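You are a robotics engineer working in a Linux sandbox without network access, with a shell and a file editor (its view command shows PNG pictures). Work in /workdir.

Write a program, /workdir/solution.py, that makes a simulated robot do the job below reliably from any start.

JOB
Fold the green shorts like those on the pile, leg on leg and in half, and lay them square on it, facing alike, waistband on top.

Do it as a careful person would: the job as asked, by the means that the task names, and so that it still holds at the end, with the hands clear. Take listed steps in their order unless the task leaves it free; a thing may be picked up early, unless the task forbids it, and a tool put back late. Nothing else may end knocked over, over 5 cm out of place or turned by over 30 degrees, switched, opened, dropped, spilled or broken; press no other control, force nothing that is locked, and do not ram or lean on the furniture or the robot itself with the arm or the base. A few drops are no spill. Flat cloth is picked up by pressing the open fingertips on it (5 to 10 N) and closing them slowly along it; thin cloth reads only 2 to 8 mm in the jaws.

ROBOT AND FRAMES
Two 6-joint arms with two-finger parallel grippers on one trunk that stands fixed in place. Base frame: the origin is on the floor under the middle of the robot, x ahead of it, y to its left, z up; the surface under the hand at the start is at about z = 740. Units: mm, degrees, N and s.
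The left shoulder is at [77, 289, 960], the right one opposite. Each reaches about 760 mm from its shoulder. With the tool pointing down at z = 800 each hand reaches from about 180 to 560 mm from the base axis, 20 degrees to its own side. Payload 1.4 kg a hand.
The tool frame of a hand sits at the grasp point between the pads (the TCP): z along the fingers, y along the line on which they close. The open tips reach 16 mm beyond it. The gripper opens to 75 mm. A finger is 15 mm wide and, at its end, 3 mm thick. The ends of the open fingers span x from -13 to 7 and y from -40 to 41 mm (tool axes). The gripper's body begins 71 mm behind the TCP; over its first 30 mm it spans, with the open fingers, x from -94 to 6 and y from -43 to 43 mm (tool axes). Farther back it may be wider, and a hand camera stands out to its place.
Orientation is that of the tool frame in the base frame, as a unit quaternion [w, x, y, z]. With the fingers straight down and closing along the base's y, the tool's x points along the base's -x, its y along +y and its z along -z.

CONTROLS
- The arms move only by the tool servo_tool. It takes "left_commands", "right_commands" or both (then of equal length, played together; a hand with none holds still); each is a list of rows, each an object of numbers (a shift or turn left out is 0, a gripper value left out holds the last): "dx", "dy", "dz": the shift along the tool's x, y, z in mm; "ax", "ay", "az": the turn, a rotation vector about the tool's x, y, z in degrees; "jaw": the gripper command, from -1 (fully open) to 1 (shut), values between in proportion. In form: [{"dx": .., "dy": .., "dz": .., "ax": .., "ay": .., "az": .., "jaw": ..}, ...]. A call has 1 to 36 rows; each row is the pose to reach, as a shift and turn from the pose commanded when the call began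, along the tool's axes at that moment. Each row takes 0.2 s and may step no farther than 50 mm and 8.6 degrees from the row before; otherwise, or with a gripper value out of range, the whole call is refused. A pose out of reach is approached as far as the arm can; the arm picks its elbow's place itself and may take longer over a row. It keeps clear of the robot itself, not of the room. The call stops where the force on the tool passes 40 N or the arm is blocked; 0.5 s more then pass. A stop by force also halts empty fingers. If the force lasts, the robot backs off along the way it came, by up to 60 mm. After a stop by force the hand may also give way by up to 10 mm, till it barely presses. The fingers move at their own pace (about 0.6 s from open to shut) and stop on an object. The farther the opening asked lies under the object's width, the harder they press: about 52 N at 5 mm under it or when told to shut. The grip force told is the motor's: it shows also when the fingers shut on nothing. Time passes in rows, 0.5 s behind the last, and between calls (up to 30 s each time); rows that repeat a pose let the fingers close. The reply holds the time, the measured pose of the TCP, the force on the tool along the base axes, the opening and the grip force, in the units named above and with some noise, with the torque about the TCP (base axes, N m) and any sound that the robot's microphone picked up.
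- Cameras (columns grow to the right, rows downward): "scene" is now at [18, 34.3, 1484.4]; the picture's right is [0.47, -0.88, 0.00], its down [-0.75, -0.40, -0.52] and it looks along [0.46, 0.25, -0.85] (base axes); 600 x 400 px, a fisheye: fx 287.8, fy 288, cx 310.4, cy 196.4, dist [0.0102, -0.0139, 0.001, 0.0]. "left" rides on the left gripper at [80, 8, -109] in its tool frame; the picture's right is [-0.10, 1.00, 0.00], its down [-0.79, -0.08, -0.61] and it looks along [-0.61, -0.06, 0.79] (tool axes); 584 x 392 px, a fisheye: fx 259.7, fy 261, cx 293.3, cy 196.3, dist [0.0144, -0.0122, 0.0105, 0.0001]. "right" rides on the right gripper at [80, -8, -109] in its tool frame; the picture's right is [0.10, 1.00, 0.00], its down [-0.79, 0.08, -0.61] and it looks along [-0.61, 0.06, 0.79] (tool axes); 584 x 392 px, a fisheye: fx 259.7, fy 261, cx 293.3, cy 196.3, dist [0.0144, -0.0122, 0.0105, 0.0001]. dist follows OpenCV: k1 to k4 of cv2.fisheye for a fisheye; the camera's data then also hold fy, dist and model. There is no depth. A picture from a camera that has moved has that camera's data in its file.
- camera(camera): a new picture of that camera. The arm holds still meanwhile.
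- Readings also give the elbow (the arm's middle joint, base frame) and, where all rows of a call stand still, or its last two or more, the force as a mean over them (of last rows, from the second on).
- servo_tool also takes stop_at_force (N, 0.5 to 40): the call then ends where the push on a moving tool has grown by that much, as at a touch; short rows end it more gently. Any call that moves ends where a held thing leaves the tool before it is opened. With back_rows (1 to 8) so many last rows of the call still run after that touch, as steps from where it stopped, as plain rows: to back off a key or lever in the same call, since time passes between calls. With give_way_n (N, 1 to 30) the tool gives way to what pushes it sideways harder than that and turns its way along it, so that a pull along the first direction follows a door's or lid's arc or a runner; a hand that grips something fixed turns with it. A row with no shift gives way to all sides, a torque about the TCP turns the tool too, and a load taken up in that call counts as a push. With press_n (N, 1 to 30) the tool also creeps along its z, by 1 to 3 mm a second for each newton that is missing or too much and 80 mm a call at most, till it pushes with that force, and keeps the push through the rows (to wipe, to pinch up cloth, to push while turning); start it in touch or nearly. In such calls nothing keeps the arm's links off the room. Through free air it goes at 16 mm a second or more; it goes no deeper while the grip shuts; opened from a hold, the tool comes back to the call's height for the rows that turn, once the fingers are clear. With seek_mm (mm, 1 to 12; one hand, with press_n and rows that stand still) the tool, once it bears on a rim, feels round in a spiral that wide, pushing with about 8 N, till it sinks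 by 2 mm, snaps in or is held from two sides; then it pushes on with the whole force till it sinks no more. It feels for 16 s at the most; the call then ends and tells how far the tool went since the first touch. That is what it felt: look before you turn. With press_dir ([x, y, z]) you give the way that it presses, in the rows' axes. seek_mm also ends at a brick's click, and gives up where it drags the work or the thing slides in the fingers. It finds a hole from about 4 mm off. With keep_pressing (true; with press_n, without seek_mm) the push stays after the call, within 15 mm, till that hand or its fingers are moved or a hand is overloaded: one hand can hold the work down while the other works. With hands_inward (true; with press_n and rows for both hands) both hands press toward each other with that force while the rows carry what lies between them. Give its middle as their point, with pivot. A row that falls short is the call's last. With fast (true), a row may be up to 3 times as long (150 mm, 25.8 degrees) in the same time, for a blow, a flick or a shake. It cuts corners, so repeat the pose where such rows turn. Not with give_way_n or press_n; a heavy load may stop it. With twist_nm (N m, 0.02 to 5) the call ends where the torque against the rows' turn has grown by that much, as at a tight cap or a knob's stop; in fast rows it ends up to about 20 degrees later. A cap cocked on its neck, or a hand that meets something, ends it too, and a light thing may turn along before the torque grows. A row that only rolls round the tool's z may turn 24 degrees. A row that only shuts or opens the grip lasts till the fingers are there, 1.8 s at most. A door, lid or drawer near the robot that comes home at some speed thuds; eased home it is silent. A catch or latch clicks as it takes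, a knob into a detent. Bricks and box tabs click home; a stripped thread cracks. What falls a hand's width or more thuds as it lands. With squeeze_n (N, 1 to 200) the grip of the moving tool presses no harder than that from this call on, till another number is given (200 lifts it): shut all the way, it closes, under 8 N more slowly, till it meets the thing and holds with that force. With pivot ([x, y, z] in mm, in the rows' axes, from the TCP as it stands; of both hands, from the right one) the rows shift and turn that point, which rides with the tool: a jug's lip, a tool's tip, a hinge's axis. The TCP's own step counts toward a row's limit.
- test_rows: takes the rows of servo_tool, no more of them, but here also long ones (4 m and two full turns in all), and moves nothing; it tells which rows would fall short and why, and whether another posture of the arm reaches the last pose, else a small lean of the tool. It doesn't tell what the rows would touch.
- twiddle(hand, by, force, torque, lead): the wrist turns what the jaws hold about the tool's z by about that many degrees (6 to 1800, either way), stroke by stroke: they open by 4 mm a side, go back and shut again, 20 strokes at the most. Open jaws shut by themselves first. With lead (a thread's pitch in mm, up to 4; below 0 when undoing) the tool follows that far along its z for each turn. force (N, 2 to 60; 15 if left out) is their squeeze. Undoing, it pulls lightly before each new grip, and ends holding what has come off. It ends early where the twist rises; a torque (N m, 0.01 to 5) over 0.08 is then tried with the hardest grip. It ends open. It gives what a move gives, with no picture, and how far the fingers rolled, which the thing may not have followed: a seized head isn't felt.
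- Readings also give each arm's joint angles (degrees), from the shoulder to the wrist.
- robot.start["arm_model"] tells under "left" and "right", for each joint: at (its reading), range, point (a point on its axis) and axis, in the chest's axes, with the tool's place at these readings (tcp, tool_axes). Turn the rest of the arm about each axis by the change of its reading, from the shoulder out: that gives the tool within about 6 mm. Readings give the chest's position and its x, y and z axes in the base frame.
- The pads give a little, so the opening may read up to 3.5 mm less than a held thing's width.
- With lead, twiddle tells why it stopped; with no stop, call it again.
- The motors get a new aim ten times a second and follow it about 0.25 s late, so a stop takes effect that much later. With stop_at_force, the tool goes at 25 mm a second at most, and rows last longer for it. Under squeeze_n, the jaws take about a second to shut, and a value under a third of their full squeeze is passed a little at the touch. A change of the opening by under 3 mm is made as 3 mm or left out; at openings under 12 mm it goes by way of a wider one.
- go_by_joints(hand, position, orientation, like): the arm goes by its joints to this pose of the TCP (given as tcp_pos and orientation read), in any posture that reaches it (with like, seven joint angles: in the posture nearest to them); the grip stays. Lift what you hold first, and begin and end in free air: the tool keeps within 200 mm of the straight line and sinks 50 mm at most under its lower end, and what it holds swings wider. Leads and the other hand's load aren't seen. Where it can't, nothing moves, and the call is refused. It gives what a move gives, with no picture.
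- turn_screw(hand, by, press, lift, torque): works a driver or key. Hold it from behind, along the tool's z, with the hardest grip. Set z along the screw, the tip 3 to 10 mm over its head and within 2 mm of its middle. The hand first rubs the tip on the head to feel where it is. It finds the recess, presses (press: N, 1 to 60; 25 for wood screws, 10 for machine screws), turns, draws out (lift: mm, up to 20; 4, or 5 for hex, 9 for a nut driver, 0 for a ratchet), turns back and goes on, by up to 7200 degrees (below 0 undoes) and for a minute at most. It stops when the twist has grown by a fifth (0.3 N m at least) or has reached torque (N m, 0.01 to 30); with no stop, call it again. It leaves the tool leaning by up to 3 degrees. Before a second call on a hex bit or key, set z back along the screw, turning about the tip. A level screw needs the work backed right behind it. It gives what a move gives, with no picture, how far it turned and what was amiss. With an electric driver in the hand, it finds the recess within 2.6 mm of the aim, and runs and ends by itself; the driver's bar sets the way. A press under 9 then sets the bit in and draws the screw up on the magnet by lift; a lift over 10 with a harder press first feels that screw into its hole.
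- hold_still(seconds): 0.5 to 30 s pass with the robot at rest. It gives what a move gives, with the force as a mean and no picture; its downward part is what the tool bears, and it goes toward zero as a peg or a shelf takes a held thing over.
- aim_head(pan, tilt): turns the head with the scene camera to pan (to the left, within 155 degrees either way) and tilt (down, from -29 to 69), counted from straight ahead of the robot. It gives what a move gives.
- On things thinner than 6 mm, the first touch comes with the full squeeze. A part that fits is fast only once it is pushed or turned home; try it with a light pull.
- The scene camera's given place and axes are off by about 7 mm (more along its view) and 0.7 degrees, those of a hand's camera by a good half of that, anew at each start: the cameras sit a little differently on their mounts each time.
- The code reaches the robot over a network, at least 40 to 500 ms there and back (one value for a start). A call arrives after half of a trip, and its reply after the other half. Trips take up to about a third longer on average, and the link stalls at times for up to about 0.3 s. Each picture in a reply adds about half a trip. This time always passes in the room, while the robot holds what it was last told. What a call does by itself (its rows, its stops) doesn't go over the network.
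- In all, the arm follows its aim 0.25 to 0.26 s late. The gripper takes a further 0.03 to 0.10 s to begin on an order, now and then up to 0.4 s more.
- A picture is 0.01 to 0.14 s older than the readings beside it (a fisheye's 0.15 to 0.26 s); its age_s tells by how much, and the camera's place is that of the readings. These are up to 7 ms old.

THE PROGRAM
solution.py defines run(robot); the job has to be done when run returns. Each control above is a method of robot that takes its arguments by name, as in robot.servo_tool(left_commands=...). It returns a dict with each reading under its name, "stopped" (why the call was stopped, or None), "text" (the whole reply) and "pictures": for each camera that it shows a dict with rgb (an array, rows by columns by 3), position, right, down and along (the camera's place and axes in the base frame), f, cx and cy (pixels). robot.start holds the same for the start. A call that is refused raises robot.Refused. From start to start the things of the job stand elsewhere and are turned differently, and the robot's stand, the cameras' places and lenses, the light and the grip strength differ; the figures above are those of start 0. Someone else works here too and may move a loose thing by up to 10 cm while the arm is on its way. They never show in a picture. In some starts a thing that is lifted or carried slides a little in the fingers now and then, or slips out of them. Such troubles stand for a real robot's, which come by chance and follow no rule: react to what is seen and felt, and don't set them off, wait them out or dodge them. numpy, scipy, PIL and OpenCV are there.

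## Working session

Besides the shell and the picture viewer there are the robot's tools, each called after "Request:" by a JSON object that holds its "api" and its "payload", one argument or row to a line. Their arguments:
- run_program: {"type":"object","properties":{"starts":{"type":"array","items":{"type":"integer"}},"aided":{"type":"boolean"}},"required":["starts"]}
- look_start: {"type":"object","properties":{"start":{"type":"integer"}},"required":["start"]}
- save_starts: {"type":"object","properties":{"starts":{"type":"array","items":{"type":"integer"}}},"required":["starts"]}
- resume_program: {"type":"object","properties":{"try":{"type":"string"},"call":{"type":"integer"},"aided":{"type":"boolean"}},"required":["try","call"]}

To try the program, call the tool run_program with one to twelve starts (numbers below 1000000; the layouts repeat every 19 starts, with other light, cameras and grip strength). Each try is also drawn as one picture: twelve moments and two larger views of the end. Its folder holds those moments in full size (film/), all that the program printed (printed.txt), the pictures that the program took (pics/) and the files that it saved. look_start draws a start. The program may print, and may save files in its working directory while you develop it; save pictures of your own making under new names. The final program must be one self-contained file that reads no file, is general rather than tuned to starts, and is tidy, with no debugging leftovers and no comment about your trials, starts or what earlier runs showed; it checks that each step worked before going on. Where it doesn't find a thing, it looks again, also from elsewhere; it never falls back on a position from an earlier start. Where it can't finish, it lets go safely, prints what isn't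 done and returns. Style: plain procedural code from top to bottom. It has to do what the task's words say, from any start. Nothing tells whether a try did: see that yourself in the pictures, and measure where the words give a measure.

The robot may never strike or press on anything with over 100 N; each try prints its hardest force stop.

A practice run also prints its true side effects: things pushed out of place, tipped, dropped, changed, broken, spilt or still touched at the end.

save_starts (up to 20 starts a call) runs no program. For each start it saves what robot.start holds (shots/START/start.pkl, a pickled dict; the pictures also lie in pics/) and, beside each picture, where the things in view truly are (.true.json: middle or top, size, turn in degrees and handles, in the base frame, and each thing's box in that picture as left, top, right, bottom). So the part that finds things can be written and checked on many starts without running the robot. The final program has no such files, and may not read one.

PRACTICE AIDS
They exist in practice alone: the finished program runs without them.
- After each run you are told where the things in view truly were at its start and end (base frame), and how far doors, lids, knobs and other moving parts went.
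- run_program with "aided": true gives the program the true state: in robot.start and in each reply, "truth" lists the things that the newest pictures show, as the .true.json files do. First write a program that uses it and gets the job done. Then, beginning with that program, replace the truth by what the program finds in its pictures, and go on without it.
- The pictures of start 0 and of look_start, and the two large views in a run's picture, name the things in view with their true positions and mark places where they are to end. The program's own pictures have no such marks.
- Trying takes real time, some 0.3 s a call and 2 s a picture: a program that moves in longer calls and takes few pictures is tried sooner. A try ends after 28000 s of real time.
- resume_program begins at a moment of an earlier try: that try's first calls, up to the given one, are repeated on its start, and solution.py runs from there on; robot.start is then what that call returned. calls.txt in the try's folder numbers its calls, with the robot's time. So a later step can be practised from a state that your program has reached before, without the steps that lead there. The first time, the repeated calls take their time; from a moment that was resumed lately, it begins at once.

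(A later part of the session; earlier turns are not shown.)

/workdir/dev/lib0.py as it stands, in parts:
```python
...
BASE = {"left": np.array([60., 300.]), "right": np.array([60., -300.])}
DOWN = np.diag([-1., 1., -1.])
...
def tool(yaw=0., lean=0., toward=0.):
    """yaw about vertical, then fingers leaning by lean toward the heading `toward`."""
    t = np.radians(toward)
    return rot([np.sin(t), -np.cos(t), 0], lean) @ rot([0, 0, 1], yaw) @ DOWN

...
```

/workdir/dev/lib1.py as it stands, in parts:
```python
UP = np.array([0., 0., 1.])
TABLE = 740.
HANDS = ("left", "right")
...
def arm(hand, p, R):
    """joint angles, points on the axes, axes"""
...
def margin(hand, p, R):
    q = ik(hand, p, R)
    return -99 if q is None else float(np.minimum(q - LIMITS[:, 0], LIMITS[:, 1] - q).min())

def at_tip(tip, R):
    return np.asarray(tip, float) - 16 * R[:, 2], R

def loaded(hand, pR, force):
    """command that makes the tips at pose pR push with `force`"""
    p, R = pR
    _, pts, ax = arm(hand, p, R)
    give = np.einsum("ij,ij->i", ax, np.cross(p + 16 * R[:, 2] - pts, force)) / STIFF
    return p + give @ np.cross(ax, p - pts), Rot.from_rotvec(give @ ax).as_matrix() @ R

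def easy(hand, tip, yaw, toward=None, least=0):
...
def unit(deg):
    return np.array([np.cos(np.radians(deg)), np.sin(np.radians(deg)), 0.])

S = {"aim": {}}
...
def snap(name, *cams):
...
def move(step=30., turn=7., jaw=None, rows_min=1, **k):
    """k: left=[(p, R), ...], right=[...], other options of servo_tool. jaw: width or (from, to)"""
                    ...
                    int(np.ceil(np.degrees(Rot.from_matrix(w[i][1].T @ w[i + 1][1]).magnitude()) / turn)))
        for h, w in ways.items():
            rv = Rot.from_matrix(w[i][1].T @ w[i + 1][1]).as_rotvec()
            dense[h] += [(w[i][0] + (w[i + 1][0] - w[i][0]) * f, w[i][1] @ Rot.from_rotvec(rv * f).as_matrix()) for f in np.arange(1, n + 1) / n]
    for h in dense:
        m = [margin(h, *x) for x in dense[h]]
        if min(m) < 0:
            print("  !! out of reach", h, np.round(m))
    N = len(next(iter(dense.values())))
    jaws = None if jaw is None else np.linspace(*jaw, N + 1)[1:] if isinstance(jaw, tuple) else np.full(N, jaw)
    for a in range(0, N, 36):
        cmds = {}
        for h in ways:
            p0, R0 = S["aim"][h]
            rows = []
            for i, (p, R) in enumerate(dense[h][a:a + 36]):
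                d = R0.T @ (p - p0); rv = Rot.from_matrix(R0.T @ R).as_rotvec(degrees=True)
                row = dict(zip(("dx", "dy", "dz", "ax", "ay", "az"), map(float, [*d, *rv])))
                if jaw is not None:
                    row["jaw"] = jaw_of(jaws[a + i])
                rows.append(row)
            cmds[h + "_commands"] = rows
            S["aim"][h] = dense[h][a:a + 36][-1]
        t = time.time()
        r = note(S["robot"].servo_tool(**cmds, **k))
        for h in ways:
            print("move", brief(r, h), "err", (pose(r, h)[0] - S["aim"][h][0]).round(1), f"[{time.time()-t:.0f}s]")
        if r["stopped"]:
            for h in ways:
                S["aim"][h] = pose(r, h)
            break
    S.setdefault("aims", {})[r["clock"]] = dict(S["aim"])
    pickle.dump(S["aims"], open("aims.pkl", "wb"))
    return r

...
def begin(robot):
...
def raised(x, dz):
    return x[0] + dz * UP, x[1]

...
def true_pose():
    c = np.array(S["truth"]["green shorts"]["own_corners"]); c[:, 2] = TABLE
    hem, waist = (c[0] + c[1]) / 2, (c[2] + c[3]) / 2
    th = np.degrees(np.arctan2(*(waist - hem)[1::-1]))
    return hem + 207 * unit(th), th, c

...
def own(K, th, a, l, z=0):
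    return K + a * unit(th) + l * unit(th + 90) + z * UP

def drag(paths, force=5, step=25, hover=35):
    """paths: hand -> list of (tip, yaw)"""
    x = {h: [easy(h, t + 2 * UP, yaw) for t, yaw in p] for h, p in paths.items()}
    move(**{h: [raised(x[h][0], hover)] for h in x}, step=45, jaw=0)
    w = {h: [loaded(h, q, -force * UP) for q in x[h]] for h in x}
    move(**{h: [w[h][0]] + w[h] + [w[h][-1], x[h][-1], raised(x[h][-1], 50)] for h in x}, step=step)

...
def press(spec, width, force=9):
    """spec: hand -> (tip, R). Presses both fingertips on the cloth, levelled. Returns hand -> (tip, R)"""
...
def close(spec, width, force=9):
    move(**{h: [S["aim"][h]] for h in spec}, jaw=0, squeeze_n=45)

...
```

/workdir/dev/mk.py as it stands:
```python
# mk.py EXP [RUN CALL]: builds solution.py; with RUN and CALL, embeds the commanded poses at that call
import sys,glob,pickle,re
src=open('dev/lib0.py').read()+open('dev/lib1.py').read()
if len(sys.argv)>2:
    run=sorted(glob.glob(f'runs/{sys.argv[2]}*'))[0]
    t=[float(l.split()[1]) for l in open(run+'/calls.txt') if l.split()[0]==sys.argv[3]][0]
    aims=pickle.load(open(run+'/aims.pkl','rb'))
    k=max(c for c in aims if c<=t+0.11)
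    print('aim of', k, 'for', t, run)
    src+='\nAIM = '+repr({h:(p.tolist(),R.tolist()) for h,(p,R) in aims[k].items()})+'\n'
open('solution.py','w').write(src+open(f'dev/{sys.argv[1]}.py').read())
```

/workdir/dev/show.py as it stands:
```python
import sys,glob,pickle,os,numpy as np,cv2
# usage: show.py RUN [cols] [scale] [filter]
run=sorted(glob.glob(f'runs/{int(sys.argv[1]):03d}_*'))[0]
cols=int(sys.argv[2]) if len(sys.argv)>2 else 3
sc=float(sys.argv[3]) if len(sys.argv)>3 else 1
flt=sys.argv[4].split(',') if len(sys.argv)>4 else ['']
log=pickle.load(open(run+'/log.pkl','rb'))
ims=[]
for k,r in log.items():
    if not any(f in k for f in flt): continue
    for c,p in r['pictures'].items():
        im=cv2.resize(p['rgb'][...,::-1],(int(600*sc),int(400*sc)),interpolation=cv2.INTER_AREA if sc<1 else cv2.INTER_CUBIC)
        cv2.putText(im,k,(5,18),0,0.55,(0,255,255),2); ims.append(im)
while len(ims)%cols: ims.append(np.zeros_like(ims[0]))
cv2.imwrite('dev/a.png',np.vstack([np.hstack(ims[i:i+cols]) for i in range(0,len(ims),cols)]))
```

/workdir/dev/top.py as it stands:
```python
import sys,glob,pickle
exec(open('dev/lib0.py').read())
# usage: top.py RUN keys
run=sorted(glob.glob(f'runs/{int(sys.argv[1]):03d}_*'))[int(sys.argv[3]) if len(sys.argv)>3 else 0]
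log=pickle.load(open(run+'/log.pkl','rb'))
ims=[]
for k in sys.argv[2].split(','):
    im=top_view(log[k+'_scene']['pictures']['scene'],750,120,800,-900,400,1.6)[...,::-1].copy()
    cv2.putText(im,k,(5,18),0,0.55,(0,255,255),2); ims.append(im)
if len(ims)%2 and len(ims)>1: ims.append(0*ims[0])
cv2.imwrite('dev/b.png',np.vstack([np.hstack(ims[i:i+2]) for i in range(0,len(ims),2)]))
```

```bash
cd /workdir; cat >> dev/lib1.py <<'E'

def joints(hand, p, R):
    """vectorised joint angles (n, 6); nan where out of reach"""
    z, x = R[..., 2], R[..., 0]
    W = p - 166.3 * z - 44 * x
    az = np.arctan2(W[:, 1] - BASE[hand][1], W[:, 0] - BASE[hand][0])
    u = np.stack([np.cos(az), np.sin(az), 0 * az], 1)
    v = np.cross(UP, u)
    lean = np.arctan2((z * u).sum(1), -z[:, 2])
    d = np.sin(lean)[:, None] * u - np.cos(lean)[:, None] * UP
    J = W - 74 * d
    rho, h = ((J[:, :2] - BASE[hand]) * u[:, :2]).sum(1) - 20, J[:, 2] - 960
    L = np.hypot(rho, h)
    with np.errstate(invalid="ignore"):
        q2 = 90 - np.degrees(np.arctan2(h, rho) + np.arccos((264**2 + L**2 - 252.24**2) / (2 * 264 * L)))
        q3 = 193.76 - np.degrees(np.arccos((264**2 + 252.24**2 - L**2) / (2 * 264 * 252.24)))
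    x0 = np.cross(v, d)
    q6 = -np.degrees(np.arctan2((x * np.cross(z, x0)).sum(1), (x * x0).sum(1)))
    return np.stack([np.degrees(az) * (-1 if hand == "left" else 1), q2, q3, 180 - np.degrees(lean) - q2 - q3,
                     90 + np.degrees(np.arcsin(np.clip((z * v).sum(1), -1, 1))), q6], 1)

SAFE = np.array([[-140, 165], [-80, 112], [36, 168], [-82, 82], [20, 160], [-112, 112]], float)

def best(hand, tip, yaw, lean=0., side=0., free=(25, 60, 30), quiet=False):
    """the reachable pose with the tips at `tip` that departs least from yaw, lean and side; free: the most for each"""
    g = np.stack(np.meshgrid(*[np.linspace(-f, f, 2 * int(f / 2.5) + 1) for f in free], indexing="ij"), -1).reshape(-1, 3)
    e = g + [yaw, lean, side]
    R = Rot.from_euler("ZYX", e * [1, -1, 1], degrees=True).as_matrix() @ DOWN
    p = np.asarray(tip, float) - 16 * R[..., 2]
    q = joints(hand, p, R)
    short = np.nan_to_num(np.maximum(SAFE[:, 0] - q, q - SAFE[:, 1]), nan=300).clip(0).sum(1)
    for part, room in (((80, 0, -109), 50), ((-44, 0, -100), 70), ((-44, 0, -170), 60)):
        c = p + R @ np.array(part, float)
        short += (room - np.linalg.norm(np.stack([c[:, 0] - 150, abs(c[:, 1]) - 415, abs(c[:, 2] - 862) - 33], 1).clip(0), axis=1)).clip(0)
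    short += (TABLE + 38 - (p + R @ np.array([80, 0, -109.]))[:, 2]).clip(0)
    i = np.argmin(short * 10 + ((g / np.maximum(free, 1)) ** 2).sum(1))
    if not quiet and (short[i] > 0 or abs(g[i]).max() > 0):
        print("   best", hand, np.round(tip), "->", e[i].round(), "SHORT %.0f" % short[i] if short[i] else "")
    return p[i], R[i]
E
cat > dev/t.py <<'E'
exec(open('dev/lib0.py').read()+open('dev/lib1.py').read())
np.set_printoptions(suppress=True,precision=0)
t=time.time()
best('right',(635,25,742),0,free=(15,50,0));best('right',(630,-40,742),-10,free=(15,50,0));best('left',(255,35,742),0,free=(15,50,0));best('left',(235,35,742),0,free=(15,50,0))
for l,r,th in [((250,60,850),(620,-40,830),-15),((250,90,950),(570,-120,920),-33),((250,120,1070),(470,-195,1010),-55),((250,150,1070),(380,-210,1010),-70),((400,200,900),(470,-170,860),-78),((540,250,760),(570,-130,760),-84)]:
    best('left',l,th,-10);best('right',r,th,30)
print(time.time()-t)
E
python3 dev/t.py
```

```text
   best right [635  25 742] -> [12. 42.  0.] 
   best right [630 -40 742] -> [-8. 38.  0.] 
   best left [255  35 742] -> [  0. -12.   0.] 
   best left [235  35 742] -> [  0. -20.   0.] 
   best right [620 -40 830] -> [-12.  38.   2.] 
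   best left [250  90 950] -> [-33.  -8.   0.] 
   best right [ 570 -120  920] -> [-33.  30.   2.] 
   best left [ 250  120 1070] -> [-55.  20.   0.] 
   best right [ 470 -195 1010] -> [-55.  30.   2.] 
   best left [ 250  150 1070] -> [-70.  20.   5.] 
   best right [ 380 -210 1010] -> [-68.  30.   5.] 
   best right [ 570 -130  760] -> [-82.  28.   8.] 
0.5715653896331787
```

```bash
cd /workdir; tail -3 runs/015_start0/calls.txt; cat > dev/e10.py <<'E'

def run(robot):
    begin(robot)
    p, R = best("left", (632, 27, 742), 0, free=(15, 50, 0))
    tip = p + 16 * R[:, 2]
    move(left=[best("left", (560, 200, 860), 0, 25), raised((p, R), 30)], right=[best("right", (255, 30, 800), 0, -14)] * 2, step=45)
    move(left=[S["aim"]["left"]], jaw=50)
    spec = press({"left": (tip, R)}, 50)
    snap("w0", "left")
    close(spec, 50)
    snap("w1", "left")
    def both(*ks, **kw):
        move(left=[best("left", l, th, 35, sl) for l, r, th, sl, sr in ks], right=[best("right", r, th, -10, sr) for l, r, th, sl, sr in ks], **kw)
    move(left=[(p, R)])
    both(((630, 25, 800), (255, 30, 830), 0, 0, 0), ((625, 20, 900), (250, 0, 930), 3, 0, 0), ((615, 0, 990), (245, -75, 1035), 11, 0, 0), step=35)
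    snap("hang", "scene", "left", "right")
    both(((615, 50, 930), (245, -10, 965), 9, 0, 0), ((618, 140, 840), (243, 105, 860), 5, -10, 0), ((620, 225, 765), (242, 215, 765), 1, -25, -10), step=25)
    snap("laid", "scene", "left", "right")
    move(left=[S["aim"]["left"]], right=[S["aim"]["right"]], jaw=36)
    both(((620, 262, 765), (242, 250, 765), 1, -25, -10), ((620, 262, 830), (242, 240, 830), 1, -10, 0), step=25)
    move(left=[best("left", (300, 450, 900), 30)], right=[best("right", (280, -400, 900), -20)], step=48)
    snap("d", "scene")
E
python3 dev/mk.py e10 015 21
```

```text
19 41.5 s servo_tool
20 41.8 s camera
21 42.2 s camera
aim of 41.5 for 42.2 runs/015_start0
```

Request:
{"api": "resume_program", "payload": {
  "try": "015_start0",
  "call": 21,
  "aided": true
}}

```text
start 0: the program ran to its end; ended at 71 s after 19 calls; force stops 0; side effects: porch shorts is still touched; picture: runs/016_start0/film.png
truly, at the start (base frame, mm): green shorts middle [463.0, 15.0, 743.0], its own corners (two of the hem, then the upper outer ends) [[242.0, 344.0, 746.0], [209.0, -289.0, 746.0], [694.0, -196.0, 747.0], [714.0, 197.0, 751.0]], the middle of its top edge [705.0, 2.0, 742.0], 100% lying open; folded beige shorts middle [399.0, -588.0, 764.0], turned -78.0 degrees; folded blue shorts middle [394.0, -583.0, 748.0], turned -81.0 degrees
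truly, at the end (base frame, mm): green shorts middle [305.0, 43.0, 753.0], its own corners (two of the hem, then the upper outer ends) [[71.0, 48.0, 761.0], [149.0, -19.0, 762.0], [480.0, -159.0, 745.0], [411.0, 191.0, 749.0]], the middle of its top edge [522.0, 30.0, 741.0], 45% lying open; folded beige shorts middle [399.0, -588.0, 764.0], turned -78.0 degrees; folded blue shorts middle [394.0, -583.0, 748.0], turned -81.0 degrees
, 745], [668, 219, 750]], 'neck': [689, 25, 742]}
move left tip=[630.   29.4 780.9] lean=38 F=[-1.3, 0.6, -0.1] w=0.0 g=40.1 t=50.6  err [ 40.2 -15.3 104.7] [12s]
  TRUTH w1 {'centre': [437, 27, 746], 'top_z': 807, 'own_corners': [[176, 266, 746], [172, -201, 750], [664, -173, 745], [668, 219, 750]], 'neck': [689, 25, 742]}
move left tip=[654.5  20.2 826.8] lean=46 F=[-3.9, 1.1, -0.6] w=0.0 g=40.1 t=52.4  err [20.8 -5.9 83.2] [8s]
   best left [630  25 800] -> [ 0. 40.  0.] 
   best left [625  20 900] -> [ 3. 45.  0.] 
   best left [615   0 990] -> [11. 55. -5.] 
   best right [ 245  -75 1035] -> [11. 10.  5.] 
move left tip=[ 599.7   14.6 1073.9] lean=64 F=[0.2, -0.1, -1.1] w=0.0 g=39.9 t=55.3  err [-16.6  15.2  81.8] [36s]
move right tip=[ 248.7  -74.  1026.5] lean=12 F=[0.1, 1.4, -2.0] w=4.4 g=10.8 t=55.3  err [ 3.7  0.7 -8.5] [36s]
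  TRUTH hang {'centre': [325, -56, 818], 'top_z': 1034, 'own_corners': [[202, -203, 805], [211, -117, 766], [536, -170, 745], [388, 162, 750]], 'neck': [527, 26, 742]}
   best left [615  50 930] -> [ 9. 42. -2.] 
   best right [245 -10 965] -> [ 9. -2.  2.] 
   best right [243 105 860] -> [ 5. -8.  0.] 
   best right [242 215 765] -> [-12. -20.  12.] 
move left tip=[640.8 214.7 849.3] lean=53 F=[-0.9, 0.3, 0.3] w=0.0 g=39.9 t=61.3  err [18.7 -9.5 82. ] [39s]
move right tip=[246.9 208.9 768.8] lean=22 F=[0.2, 0.5, 0.5] w=4.2 g=10.6 t=61.3  err [ 4.6 -6.   3.9] [39s]
  TRUTH laid {'centre': [305, 45, 753], 'top_z': 790, 'own_corners': [[71, 48, 761], [149, -19, 763], [480, -159, 746], [411, 191, 749]], 'neck': [522, 30, 741]}
move left tip=[640.7 214.6 850.1] lean=54 F=[-1.3, -0.7, 0.4] w=35.9 g=0.0 t=64.0  err [18.6 -9.5 82.7] [9s]
move right tip=[246.2 210.3 769. ] lean=23 F=[-1.2, -3.5, 0.6] w=36.1 g=0.0 t=64.0  err [ 4.  -4.7  4. ] [9s]
   best right [242 250 765] -> [-12. -22.  20.] 
   best right [242 240 830] -> [-2.  0. 18.] 
move left tip=[632.5 260.6 898.3] lean=48 F=[2.2, 0.6, -1.2] w=35.9 g=0.0 t=66.3  err [10.3 -0.3 66.1] [14s]
move right tip=[242.5 240.5 819.9] lean=18 F=[2.6, 5.1, 0.0] w=36.1 g=0.0 t=66.3  err [  0.6   0.3 -10.2] [14s]
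move left tip=[307.1 445.7 897.6] lean=13 F=[1.5, 1.1, 1.2] w=35.9 g=0.1 t=70.0  err [ 4.  -2.7 -2.8] [20s]
move right tip=[ 282.5 -397.6  887.9] lean=2 F=[-1.7, 1.5, -0.7] w=36.1 g=0.0 t=70.0  err [  2.2   2.1 -12.1] [20s]
  TRUTH d {'centre': [305, 43, 753], 'top_z': 790, 'own_corners': [[71, 48, 761], [149, -19, 762], [480, -159, 745], [411, 191, 749]], 'neck': [522, 30, 741]}
```

```bash
cd /workdir; cat runs/016_start0/printed.txt | head -30; python3 dev/show.py 16 3 0.9
```

```text
   best left [632  27 742] -> [ 0. 38.  0.] 
move left tip=[629.9  29.  782.4] lean=38 F=[-7.0, 3.2, 1.6] w=0.0 g=29.8 t=45.7  err [-2.2  2.5 10.3] [24s]
move right tip=[257.3  34.8 799.1] lean=14 F=[-0.8, -1.9, -0.5] w=4.4 g=10.8 t=45.7  err [ 2.1  4.2 -0.8] [24s]
move left tip=[629.8  28.6 782. ] lean=38 F=[-0.4, -0.1, 0.1] w=49.9 g=0.1 t=47.0  err [-2.3  2.1  9.9] [10s]
move left tip=[629.5  28.8 782.7] lean=38 F=[0.3, -0.4, -0.1] w=49.9 g=0.1 t=48.1  err [ 39.7 -15.8 106.6] [6s]
   Mx 0.02 F [0.3, -0.4, -0.1] ytilt -1.6 z 782.7
  TRUTH w0 {'centre': [437, 27, 746], 'top_z': 808, 'own_corners': [[176, 266, 746], [172, -201, 750], [664, -173, 745], [668, 219, 750]], 'neck': [689, 25, 742]}
move left tip=[630.   29.4 780.9] lean=38 F=[-1.3, 0.6, -0.1] w=0.0 g=40.1 t=50.6  err [ 40.2 -15.3 104.7] [12s]
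  TRUTH w1 {'centre': [437, 27, 746], 'top_z': 807, 'own_corners': [[176, 266, 746], [172, -201, 750], [664, -173, 745], [668, 219, 750]], 'neck': [689, 25, 742]}
move left tip=[654.5  20.2 826.8] lean=46 F=[-3.9, 1.1, -0.6] w=0.0 g=40.1 t=52.4  err [20.8 -5.9 83.2] [8s]
   best left [630  25 800] -> [ 0. 40.  0.] 
   best left [625  20 900] -> [ 3. 45.  0.] 
   best left [615   0 990] -> [11. 55. -5.] 
   best right [ 245  -75 1035] -> [11. 10.  5.] 
move left tip=[ 599.7   14.6 1073.9] lean=64 F=[0.2, -0.1, -1.1] w=0.0 g=39.9 t=55.3  err [-16.6  15.2  81.8] [36s]
move right tip=[ 248.7  -74.  1026.5] lean=12 F=[0.1, 1.4, -2.0] w=4.4 g=10.8 t=55.3  err [ 3.7  0.7 -8.5] [36s]
  TRUTH hang {'centre': [325, -56, 818], 'top_z': 1034, 'own_corners': [[202, -203, 805], [211, -117, 766], [536, -170, 745], [388, 162, 750]], 'neck': [527, 26, 742]}
   best left [615  50 930] -> [ 9. 42. -2.] 
   best right [245 -10 965] -> [ 9. -2.  2.] 
   best right [243 105 860] -> [ 5. -8.  0.] 
   best right [242 215 765] -> [-12. -20.  12.] 
move left tip=[640.8 214.7 849.3] lean=53 F=[-0.9, 0.3, 0.3] w=0.0 g=39.9 t=61.3  err [18.7 -9.5 82. ] [39s]
move right tip=[246.9 208.9 768.8] lean=22 F=[0.2, 0.5, 0.5] w=4.2 g=10.6 t=61.3  err [ 4.6 -6.   3.9] [39s]
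  TRUTH laid {'centre': [305, 45, 753], 'top_z': 790, 'own_corners': [[71, 48, 761], [149, -19, 763], [480, -159, 746], [411, 191, 749]], 'neck': [522, 30, 741]}
move left tip=[640.7 214.6 850.1] lean=54 F=[-1.3, -0.7, 0.4] w=35.9 g=0.0 t=64.0  err [18.6 -9.5 82.7] [9s]
move right tip=[246.2 210.3 769. ] lean=23 F=[-1.2, -3.5, 0.6] w=36.1 g=0.0 t=64.0  err [ 4.  -4.7  4. ] [9s]
   best right [242 250 765] -> [-12. -22.  20.] 
   best right [242 240 830] -> [-2.  0. 18.] 
move left tip=[632.5 260.6 898.3] lean=48 F=[2.2, 0.6, -1.2] w=35.9 g=0.0 t=66.3  err [10.3 -0.3 66.1] [14s]
move right tip=[242.5 240.5 819.9] lean=18 F=[2.6, 5.1, 0.0] w=36.1 g=0.0 t=66.3  err [  0.6   0.3 -10.2] [14s]
```

View /workdir/dev/a.png

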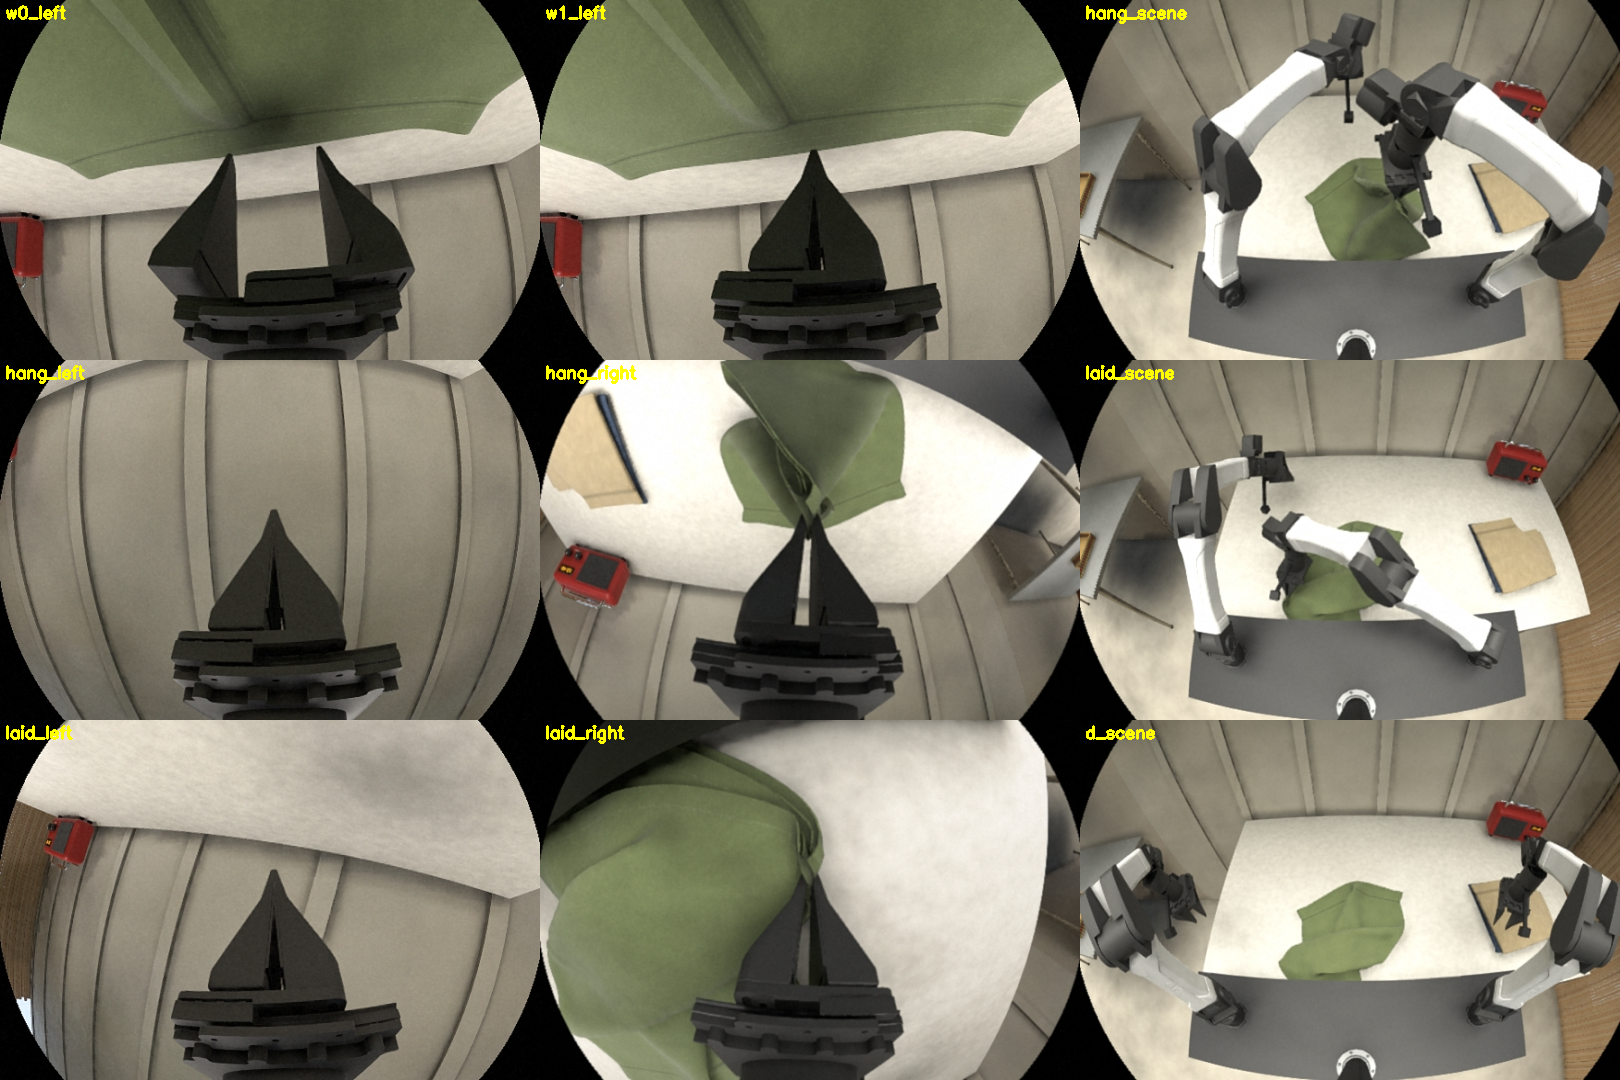

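```bash
cd /workdir; cat > dev/e11.py <<'E'

def rows_to(h, xs):
    p0, R0 = S["aim"][h]
    return [dict(zip(("dx", "dy", "dz", "ax", "ay", "az"), map(float, [*(R0.T @ (p - p0)), *Rot.from_matrix(R0.T @ R).as_rotvec(degrees=True)]))) for p, R in xs]

def run(robot):
    begin(robot)
    move(left=[at_tip((480, 400, 900), tool(0))], right=[at_tip((330, -250, 900), tool(0))], step=48)
    rng = np.random.default_rng(0)
    out = []
    for i in range(220):
        th = rng.uniform(-5, 25)
        z = rng.choice([742, 742, 760, 850, 1000])
        r = np.array([rng.uniform(235, 330), rng.uniform(-60, 230), z + rng.uniform(0, 40)])
        l = r + rng.uniform(340, 400) * unit(th); l[2] = z
        L = best("left", l, th, 30, rng.uniform(-15, 5), quiet=True)
        Rr = best("right", r, th, rng.uniform(-15, 5), rng.uniform(-5, 30), quiet=True)
        if min(margin("left", *L), margin("right", *Rr)) < 2: continue
        try:
            t = robot.test_rows(left_commands=rows_to("left", [L, L]), right_commands=rows_to("right", [raised(Rr, 0), Rr]))["text"]
        except robot.Refused as e:
            t = "REF " + str(e)
        out.append((L, Rr, t))
    pickle.dump(out, open("tests.pkl", "wb"))
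    for o in out[:8]: print(o[2])
E
python3 dev/mk.py e11
```

```text
(no output)
```

Request:
{"api": "run_program", "payload": {
  "starts": [0],
  "aided": true
}}

```text
start 0: the program ran to its end; ended at 91 s after 221 calls; force stops 0; side effects: none; picture: runs/017_start0/film.png
truly, at the start (base frame, mm): green shorts middle [463.0, 15.0, 743.0], its own corners (two of the hem, then the upper outer ends) [[242.0, 344.0, 746.0], [209.0, -289.0, 746.0], [694.0, -196.0, 747.0], [714.0, 197.0, 751.0]], the middle of its top edge [705.0, 2.0, 742.0], 100% lying open; folded beige shorts middle [399.0, -588.0, 764.0], turned -78.0 degrees; folded blue shorts middle [394.0, -583.0, 748.0], turned -81.0 degrees
truly, at the end (base frame, mm): green shorts middle [463.0, 15.0, 743.0], its own corners (two of the hem, then the upper outer ends) [[242.0, 344.0, 746.0], [209.0, -289.0, 746.0], [694.0, -196.0, 747.0], [714.0, 197.0, 751.0]], the middle of its top edge [705.0, 2.0, 742.0], 100% lying open; folded beige shorts middle [399.0, -588.0, 764.0], turned -78.0 degrees; folded blue shorts middle [394.0, -583.0, 748.0], turned -81.0 degrees
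move left tip=[484.2 400.1 890.4] lean=1 F=[-5.6, -2.0, -1.9] w=74.9 g=0.0 t=2.3  err [ 3.9  0.1 -9.6] [3s]
move right tip=[ 329.8 -248.   890. ] lean=1 F=[2.3, 0.1, 0.4] w=74.9 g=0.0 t=2.3  err [ -0.1   1.8 -10. ] [3s]
every row is in reach
every row is in reach
every row is in reach
every row is in reach
every row is in reach
every row is in reach
every row is in reach
every row is in reach
```

```bash
cd /workdir; python3 - <<'E'
import pickle,collections,re
out=pickle.load(open('runs/017_start0/tests.pkl','rb'))
print(collections.Counter(re.sub(r'[\d.]+','#',o[2]) for o in out))
E
grep -n "" runs/016_start0/calls.txt | tail -20
```

```text
Counter({'every row is in reach': 193, 'left hand would fall short: row #, # (row #: the arm would meet the other arm; short by # mm and # degrees; another posture of the arm reaches the last pose)\nright hand would fall short: row #, # (row #: the arm would meet the other arm; short by # mm and # degrees; another posture of the arm reaches the last pose)': 11, 'left hand would fall short: row #, # (row #: the arm would meet the other arm; short by # mm and # degrees; another posture of the arm reaches the last pose)': 9, 'left hand would fall short: row # (row #: the arm would meet the other arm; short by # mm and # degrees; another posture of the arm reaches the last pose)\nright hand would fall short: row # (row #: the arm would meet the other arm; short by # mm and # degrees; another posture of the arm reaches the last pose)': 3, 'right hand would fall short: row #, # (row #: the arm would meet the other arm; short by # mm and # degrees; another posture of the arm reaches the last pose)': 2, 'left hand would fall short: row # (row #: the arm would meet the other arm; short by # mm and # degrees; another posture of the arm reaches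 the last pose)': 1, 'left hand would fall short: row #, # (row #: the arm would meet the other arm; short by # mm and # degrees; another posture of the arm reaches the last pose)\nright hand would fall short: row # (row #: the arm would meet the other arm; short by # mm and # degrees; another posture of the arm reaches the last pose)': 1})
21:21 42.2 s camera
22:22 45.7 s servo_tool
23:23 47.0 s servo_tool
24:24 48.1 s servo_tool
25:25 48.5 s camera
26:26 50.6 s servo_tool
27:27 50.9 s camera
28:28 52.4 s servo_tool
29:29 55.3 s servo_tool
30:30 55.6 s camera
31:31 56.0 s camera
32:32 56.4 s camera
33:33 61.3 s servo_tool
34:34 61.6 s camera
35:35 62.0 s camera
36:36 62.5 s camera
37:37 64.0 s servo_tool
38:38 66.3 s servo_tool
39:39 70.0 s servo_tool
40:40 70.3 s camera
```

```bash
cd /workdir; cat > dev/t.py <<'E'
exec(open('dev/lib0.py').read()+open('dev/lib1.py').read())
np.set_printoptions(suppress=True,precision=0,linewidth=200)
out=pickle.load(open('runs/017_start0/tests.pkl','rb'))
def pts(h,x):
    _,P,_=arm(h,*x); p,R=x
    ch=[P[1],P[2],P[3],P[4],P[4]+100*R[:,2]]
    return [np.linspace(a,b,12) for a,b in zip(ch,ch[1:])]
def dist(L,R):
    A,B=pts('left',L),pts('right',R)
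    return np.array([[np.linalg.norm(a[:,None]-b[None],axis=2).min() for b in B] for a in A])
rows=[]
for L,R,t in out:
    D=dist(L,R); i=np.unravel_index(D.argmin(),D.shape)
    rows.append((D.min().round(),i,'OK' if t.startswith('every') else 'row1only' if 'row 1 (' in t and '1, 2' not in t else 'BAD',(L[0]).round(),R[0].round()))
for r in sorted(rows,key=lambda r:r[0])[:70]: print(r)
L=best("left",(630,29,782),0,38);R=best("right",(257,35,799),0,-14);print(dist(L,R))
L=best("left",(630,29,742),0,38);R=best("right",(257,35,742),0,-14);print(dist(L,R))
E
python3 dev/t.py | sed 's/np.int64//g; s/np.float64//g; s/array//g'
```

```text
((77.0), ((1), (2)), 'BAD', ([606.,  79., 863.]), ([267.,  80., 867.]))
((78.0), ((1), (2)), 'row1only', ([622., 144., 863.]), ([288., 127., 874.]))
((80.0), ((1), (3)), 'row1only', ([ 674.,  243., 1010.]), ([ 313.,  204., 1043.]))
((89.0), ((1), (2)), 'OK', ([616., 104., 863.]), ([287.,  62., 880.]))
((90.0), ((1), (1)), 'OK', ([598.,  51., 863.]), ([243.,  38., 872.]))
((95.0), ((1), (3)), 'BAD', ([ 687.,  148., 1009.]), ([ 323.,  141., 1053.]))
((95.0), ((0), (3)), 'BAD', ([ 593.,  305., 1013.]), ([ 242.,  222., 1041.]))
((96.0), ((1), (1)), 'OK', ([646.,  74., 773.]), ([319.,  26., 786.]))
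((99.0), ((0), (2)), 'BAD', ([669., 218., 755.]), ([310., 221., 791.]))
((99.0), ((1), (1)), 'BAD', ([600., 196., 864.]), ([255., 202., 870.]))
((100.0), ((1), (3)), 'BAD', ([ 631.,  108., 1011.]), ([ 259.,  133., 1043.]))
((100.0), ((0), (2)), 'BAD', ([686., 189., 755.]), ([305., 215., 791.]))
((101.0), ((0), (2)), 'row1only', ([623., 205., 864.]), ([271., 217., 887.]))
((102.0), ((1), (1)), 'BAD', ([645., 212., 756.]), ([303., 183., 771.]))
((102.0), ((1), (3)), 'BAD', ([ 631.,  169., 1011.]), ([ 275.,  156., 1050.]))
((105.0), ((0), (2)), 'BAD', ([659., 197., 774.]), ([305., 220., 799.]))
((107.0), ((1), (2)), 'BAD', ([645.,  62., 862.]), ([276.,  67., 887.]))
((107.0), ((1), (3)), 'BAD', ([ 657.,  252., 1011.]), ([ 279.,  210., 1045.]))
((110.0), ((1), (3)), 'OK', ([ 600.,  125., 1012.]), ([ 256.,  138., 1048.]))
((110.0), ((1), (3)), 'BAD', ([ 653.,  240., 1011.]), ([ 311.,  200., 1035.]))
((111.0), ((1), (2)), 'BAD', ([671.,  27., 753.]), ([310.,  53., 762.]))
((111.0), ((0), (3)), 'BAD', ([ 623.,  209., 1012.]), ([ 281.,  172., 1018.]))
((113.0), ((0), (3)), 'BAD', ([661., 264., 863.]), ([277., 225., 896.]))
((116.0), ((1), (2)), 'BAD', ([639., 103., 756.]), ([304., 125., 782.]))
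((118.0), ((0), (2)), 'BAD', ([586., 216., 863.]), ([249., 221., 903.]))
((120.0), ((1), (1)), 'OK', ([620., 199., 756.]), ([247., 144., 789.]))
((122.0), ((1), (1)), 'OK', ([607., 177., 755.]), ([270., 180., 777.]))
((123.0), ((1), (1)), 'OK', ([642., 103., 755.]), ([265., 107., 780.]))
((124.0), ((1), (1)), 'OK', ([600., 183., 863.]), ([247., 169., 872.]))
((124.0), ((1), (1)), 'OK', ([572., 240., 864.]), ([237., 223., 875.]))
((124.0), ((1), (1)), 'OK', ([636.,  99., 755.]), ([279.,  90., 763.]))
((125.0), ((1), (1)), 'OK', ([604., 188., 774.]), ([245., 189., 801.]))
((126.0), ((1), (3)), 'OK', ([ 687.,   74., 1008.]), ([ 311.,   67., 1038.]))
((127.0), ((1), (1)), 'OK', ([638., 196., 774.]), ([287., 117., 811.]))
((128.0), ((1), (2)), 'OK', ([670., 223., 755.]), ([328., 161., 770.]))
((129.0), ((1), (3)), 'OK', ([ 658.,  -79., 1004.]), ([ 305.,  -62., 1045.]))
((129.0), ((1), (1)), 'OK', ([608., 157., 756.]), ([266.,  70., 763.]))
((129.0), ((1), (2)), 'BAD', ([655., -32., 770.]), ([328., -53., 801.]))
((131.0), ((1), (3)), 'BAD', ([680., 250., 863.]), ([294., 203., 883.]))
((131.0), ((1), (2)), 'OK', ([674., 177., 862.]), ([316., 172., 880.]))
((131.0), ((1), (1)), 'OK', ([621., 181., 756.]), ([288.,  69., 760.]))
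((133.0), ((1), (2)), 'OK', ([636.,   7., 772.]), ([310.,  30., 809.]))
((133.0), ((1), (2)), 'OK', ([651., 193., 863.]), ([302., 167., 891.]))
((133.0), ((1), (1)), 'OK', ([634., 259., 756.]), ([271., 207., 783.]))
((134.0), ((1), (1)), 'OK', ([584., 195., 756.]), ([258., 117., 758.]))
((134.0), ((1), (2)), 'OK', ([636.,  46., 772.]), ([261., -18., 815.]))
((135.0), ((1), (1)), 'OK', ([589., 180., 756.]), ([251., 163., 766.]))
((135.0), ((1), (1)), 'OK', ([612., 163., 774.]), ([303.,  43., 783.]))
((136.0), ((0), (3)), 'BAD', ([ 632.,  327., 1012.]), ([ 287.,  207., 1049.]))
((137.0), ((1), (1)), 'OK', ([631., 243., 774.]), ([297., 170., 798.]))
((138.0), ((0), (3)), 'BAD', ([ 566.,  315., 1013.]), ([ 237.,  176., 1029.]))
((138.0), ((1), (2)), 'OK', ([618., -21., 754.]), ([268., -10., 785.]))
((138.0), ((1), (1)), 'OK', ([647., 237., 756.]), ([277., 180., 758.]))
((139.0), ((0), (2)), 'OK', ([588., 336., 864.]), ([261., 202., 871.]))
((139.0), ((1), (1)), 'OK', ([607., 182., 755.]), ([261., 117., 782.]))
((140.0), ((1), (2)), 'OK', ([641., 173., 863.]), ([301.,  47., 889.]))
((140.0), ((0), (1)), 'OK', ([619., 321., 756.]), ([303., 195., 769.]))
((140.0), ((1), (2)), 'OK', ([600., 143., 864.]), ([263., 109., 880.]))
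((141.0), ((1), (2)), 'OK', ([654., 183., 756.]), ([300., 137., 789.]))
((141.0), ((1), (3)), 'OK', ([ 652.,  208., 1011.]), ([ 271.,  178., 1014.]))
((141.0), ((1), (3)), 'OK', ([ 625.,  124., 1011.]), ([ 257.,   93., 1050.]))
((142.0), ((1), (3)), 'row1only', ([669., -26., 857.]), ([327., -39., 865.]))
((142.0), ((1), (2)), 'OK', ([615., 176., 864.]), ([285.,  74., 877.]))
((142.0), ((1), (1)), 'OK', ([595., 171., 756.]), ([247., 128., 786.]))
((142.0), ((1), (2)), 'OK', ([598., 136., 864.]), ([254., 118., 885.]))
((143.0), ((1), (1)), 'OK', ([624., 238., 774.]), ([268., 160., 806.]))
((144.0), ((1), (3)), 'OK', ([ 621.,  349., 1012.]), ([ 291.,  196., 1025.]))
((144.0), ((1), (1)), 'OK', ([638., 220., 755.]), ([267., 158., 769.]))
((144.0), ((1), (1)), 'OK', ([595.,  -4., 755.]), ([247., -14., 777.]))
((144.0), ((1), (3)), 'OK', ([ 652.,  167., 1011.]), ([ 271.,  106., 1043.]))
[[331. 137. 137. 164.]
 [327.  84.  84. 116.]
 [384. 166. 166. 179.]
 [428. 219. 209. 209.]]
[[312. 142. 142. 185.]
 [310.  87.  87. 136.]
 [374. 165. 165. 185.]
 [422. 213. 207. 209.]]
```

```bash
cd /workdir; python3 - <<'E'
s=open('dev/lib1.py').read()
s+='''
def gap(L, R):
    def pts(h, x):
        P = arm(h, *x)[1]
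        ch = [P[1], P[2], P[3], P[4], P[4] + 100 * x[1][:, 2]]
        return np.vstack([np.linspace(a, b, 12) for a, b in zip(ch, ch[1:])])
    try:
        return np.linalg.norm(pts("left", L)[:, None] - pts("right", R)[None], axis=2).min().round()
    except TypeError:
        return -1
'''
s=s.replace('''    N = len(next(iter(dense.values())))
''','''    N = len(next(iter(dense.values())))
    gaps = [gap(*[dense[h][i] if h in dense else S["aim"][h] for h in HANDS]) for i in range(N)]
    if min(gaps) < 135:
        print("  !! gap", gaps)
''')
s=s.replace('''        if r["stopped"]:
            for h in ways:''','''        if any(w in r["text"] for w in ("short", "near", "reach", "meet")):
            print("  TEXT", r["text"][:400])
        if r["stopped"]:
            for h in ways:''')
open('dev/lib1.py','w').write(s)
E
cat > dev/t.py <<'E'
exec(open('dev/lib0.py').read()+open('dev/lib1.py').read())
np.set_printoptions(suppress=True,precision=0,linewidth=200)
def seq(hemhand,ks):
    wh='left' if hemhand=='right' else 'right'
    for hem,th,zw,lh,lw,sh,sw in ks:
        w=np.array(hem)+380*unit(th); w[2]=zw
        x={hemhand:best(hemhand,hem,th,lh,sh),wh:best(wh,w,th,lw,sw)}
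        print(hem,th,w,'gap',gap(x['left'],x['right']))
print('non swapped')
seq('right',[((255,20,742),20,742,-12,25,0,0),((255,0,742),15,742,-12,30,0,0),((290,-20,900),25,880,-5,30,0,0),((320,-70,1030),30,980,0,35,0,0),((280,70,890),25,870,-5,30,0,0),((240,190,765),20,765,-10,25,0,-20),((240,190,765),20,765,-10,25,20,-20),((240,190,765),10,765,-10,25,20,-20)])
print('swapped')
seq('left',[((255,80,742),-20,742,-12,35,0,0),((255,60,742),-15,742,-12,35,0,0),((250,110,900),-40,880,-5,30,0,0),((240,110,1030),-60,980,0,30,0,0),((370,150,890),-65,870,-5,25,0,0),((500,200,765),-70,765,-10,25,-10,-10)])
E
python3 dev/t.py
```

```text
non swapped
(255, 20, 742) 20 [612. 150. 742.] gap 155.0
(255, 0, 742) 15 [622.  98. 742.] gap 142.0
   best left [634. 141. 880.] -> [25. 38. -2.] 
(290, -20, 900) 25 [634. 141. 880.] gap 177.0
   best right [ 320  -70 1030] -> [30. 12.  0.] 
   best left [649. 120. 980.] -> [28. 52. -5.] 
(320, -70, 1030) 30 [649. 120. 980.] gap 211.0
   best right [280  70 890] -> [25.  0.  0.] 
(280, 70, 890) 25 [624. 231. 870.] gap 163.0
   best right [240 190 765] -> [ 15. -12.  20.] 
(240, 190, 765) 20 [597. 320. 765.] gap 217.0
   best right [240 190 765] -> [ 20. -10.  22.] 
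(240, 190, 765) 20 [597. 320. 765.] gap 220.0
   best right [240 190 765] -> [ 10. -15.  20.] 
(240, 190, 765) 10 [614. 256. 765.] gap 191.0
swapped
   best right [612. -50. 742.] -> [-20.  38.   0.] 
(255, 80, 742) -20 [612. -50. 742.] gap 158.0
   best right [622. -38. 742.] -> [-15.  40.   0.] 
(255, 60, 742) -15 [622. -38. 742.] gap 141.0
(250, 110, 900) -40 [ 541. -134.  880.] gap 236.0
   best left [ 240  110 1030] -> [-60.  10.   0.] 
(240, 110, 1030) -60 [ 430. -219.  980.] gap 301.0
(370, 150, 890) -65 [ 531. -194.  870.] gap 277.0
   best left [500 200 765] -> [-70.  -8.  -8.] 
   best right [ 630. -157.  765.] -> [-62.  35.  10.] 
(500, 200, 765) -70 [ 630. -157.  765.] gap 258.0
```

```bash
cd /workdir; python3 - <<'E'
s=open('dev/lib1.py').read()
s=s.replace("x = {h: [easy(h, t + 2 * UP, yaw) for t, yaw in p] for h, p in paths.items()}","x = {h: [best(h, t + 2 * UP, yaw, free=(40, 45, 20)) for t, yaw in p] for h, p in paths.items()}")
s+='''
def pinch2(spec, width, name=None, force=9):
    """spec: hand -> (tip, yaw)"""
    x = {h: best(h, t + 2 * UP, yaw, free=(12, 50, 0)) for h, (t, yaw) in spec.items()}
    move(**{h: [raised(x[h], 30)] for h in x}, step=45, jaw=width)
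    spec = press({h: (p + 16 * R[:, 2], R) for h, (p, R) in x.items()}, width, force)
    if name: snap(name + "0", *spec)
    close(spec, width)
    if name: snap(name + "1", *spec)
    move(**{h: [at_tip(*spec[h])] for h in spec})
    return spec

def both(*ks, leans=(30, -8), **kw):
    """ks: (left tip, right tip, yaw, left side, right side)"""
    move(left=[best("left", l, th, leans[0], sl) for l, r, th, sl, sr in ks], right=[best("right", r, th, leans[1], sr) for l, r, th, sl, sr in ks], **kw)
'''
open('dev/lib1.py','w').write(s)
E
cat > dev/e12.py <<'E'

def run(robot):
    begin(robot)
    robot.aim_head(pan=0, tilt=58)
    K0, th0, c = true_pose()
    K1, th1 = np.array([407, 85, TABLE]), 20
    fs = np.linspace(0, 1, 4)
    drag({h: [(own(K0 + (K1 - K0) * f, th0 + (th1 - th0) * f, -110 - 6 * f, s * (190 - 42 * f)), th0 + (th1 - th0) * f) for f in fs] for h, s in (("left", 1), ("right", -1))}, force=6)
    move(left=[best("left", (330, 450, 880), 20)], right=[best("right", (300, -330, 880), 0)], step=45)
    snap("closed", "scene")
    K, th, c = true_pose()
    print(K, th)
E
python3 dev/mk.py e12
```

```text
(no output)
```

Request:
{"api": "run_program", "payload": {
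  "starts": [0],
  "aided": true
}}

```text
start 0: the program ran to its end; ended at 10 s after 5 calls; force stops 0; side effects: none; picture: runs/018_start0/film.png
truly, at the start (base frame, mm): green shorts middle [463.0, 15.0, 743.0], its own corners (two of the hem, then the upper outer ends) [[242.0, 344.0, 746.0], [209.0, -289.0, 746.0], [694.0, -196.0, 747.0], [714.0, 197.0, 751.0]], the middle of its top edge [705.0, 2.0, 742.0], 100% lying open; folded beige shorts middle [399.0, -588.0, 764.0], turned -78.0 degrees; folded blue shorts middle [394.0, -583.0, 748.0], turned -81.0 degrees
truly, at the end (base frame, mm): green shorts middle [437.0, 23.0, 743.0], its own corners (two of the hem, then the upper outer ends) [[165.0, 295.0, 744.0], [221.0, -269.0, 742.0], [691.0, -158.0, 745.0], [655.0, 235.0, 750.0]], the middle of its top edge [678.0, 41.0, 742.0], 98% lying open; folded beige shorts middle [399.0, -588.0, 764.0], turned -78.0 degrees; folded blue shorts middle [394.0, -583.0, 748.0], turned -81.0 degrees
   best left [270. 196. 742.] -> [12. -5.  0.] 
   best left [247. 184. 742.] -> [ 22. -12.   0.] 
move left tip=[338.4 205.7 770.9] lean=1 F=[-1.8, 1.0, 1.4] w=0.0 g=29.9 t=3.6  err [ 5.1 -5.8 -6.1] [3s]
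move right tip=[ 313.7 -162.2  774. ] lean=2 F=[-0.4, 0.5, 1.0] w=0.0 g=39.9 t=3.6  err [ 1.7  5.1 -3. ] [3s]
move left tip=[250.1 183.3 778.4] lean=13 F=[0.9, -0.3, -1.4] w=0.0 g=30.2 t=7.0  err [  2.6  -0.9 -13.6] [40s]
move right tip=[346.6 -96.9 778.7] lean=1 F=[-1.3, -1.2, -0.6] w=0.0 g=39.8 t=7.0  err [ -2.1  -3.1 -13.3] [40s]
move left tip=[333.4 441.9 867.7] lean=1 F=[-2.8, -1.5, -0.5] w=0.0 g=29.7 t=9.3  err [  3.2  -7.7 -12.3] [10s]
move right tip=[ 300.9 -327.5  864.5] lean=1 F=[0.8, -0.3, -0.4] w=0.0 g=40.5 t=9.3  err [  0.7   2.4 -15.5] [10s]
  TRUTH closed {'centre': [437, 23, 743], 'top_z': 760, 'own_corners': [[165, 295, 744], [221, -269, 742], [691, -158, 745], [655, 235, 750]], 'neck': [678, 41, 742]}
[399.7  24.  740. ] 3.0409796191033744
```

```bash
cd /workdir; python3 dev/top.py 18 closed; cat runs/018_start0/calls.txt
```

```text
1 1.5 s aim_head
2 3.6 s servo_tool
3 7.0 s servo_tool
4 9.3 s servo_tool
5 9.6 s camera
```

View /workdir/dev/b.png

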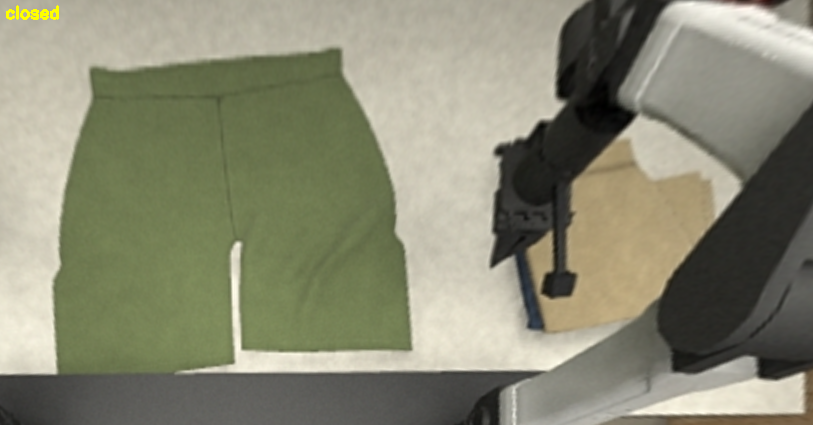

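```bash
cd /workdir; cat > dev/e13.py <<'E'

def run(robot):
    begin(robot)
    robot.aim_head(pan=0, tilt=58)
    K0, th0, c = true_pose()
    K1, th1 = np.array([407, 85, TABLE]), 20
    fs = np.linspace(0, 1, 4)
    x = {h: [best(h, own(K0 + (K1 - K0) * f, th0 + (th1 - th0) * f, -60 - 6 * f, s * (190 - 40 * f), 5), th0 + (th1 - th0) * f, free=(40, 45, 20)) for f in fs] for h, s in (("left", 1), ("right", -1))}
    move(**{h: [raised(x[h][0], 35)] for h in x}, step=45, jaw=0)
    move(**{h: [loaded(h, x[h][0], -5 * UP)] for h in x}, step=20)
    snap("p0", "scene", "right")
    for i in (1, 2, 3):
        print("want", [(x[h][i][0] + 16 * x[h][i][1][:, 2]).round() for h in x])
        move(**{h: [loaded(h, x[h][i], -5 * UP)] for h in x}, step=20)
        snap("p%d" % i, "scene", "right")
    move(**{h: [x[h][3], raised(x[h][3], 50)] for h in x}, step=20)
    snap("p4", "scene")
E
python3 dev/mk.py e13
```

```text
(no output)
```

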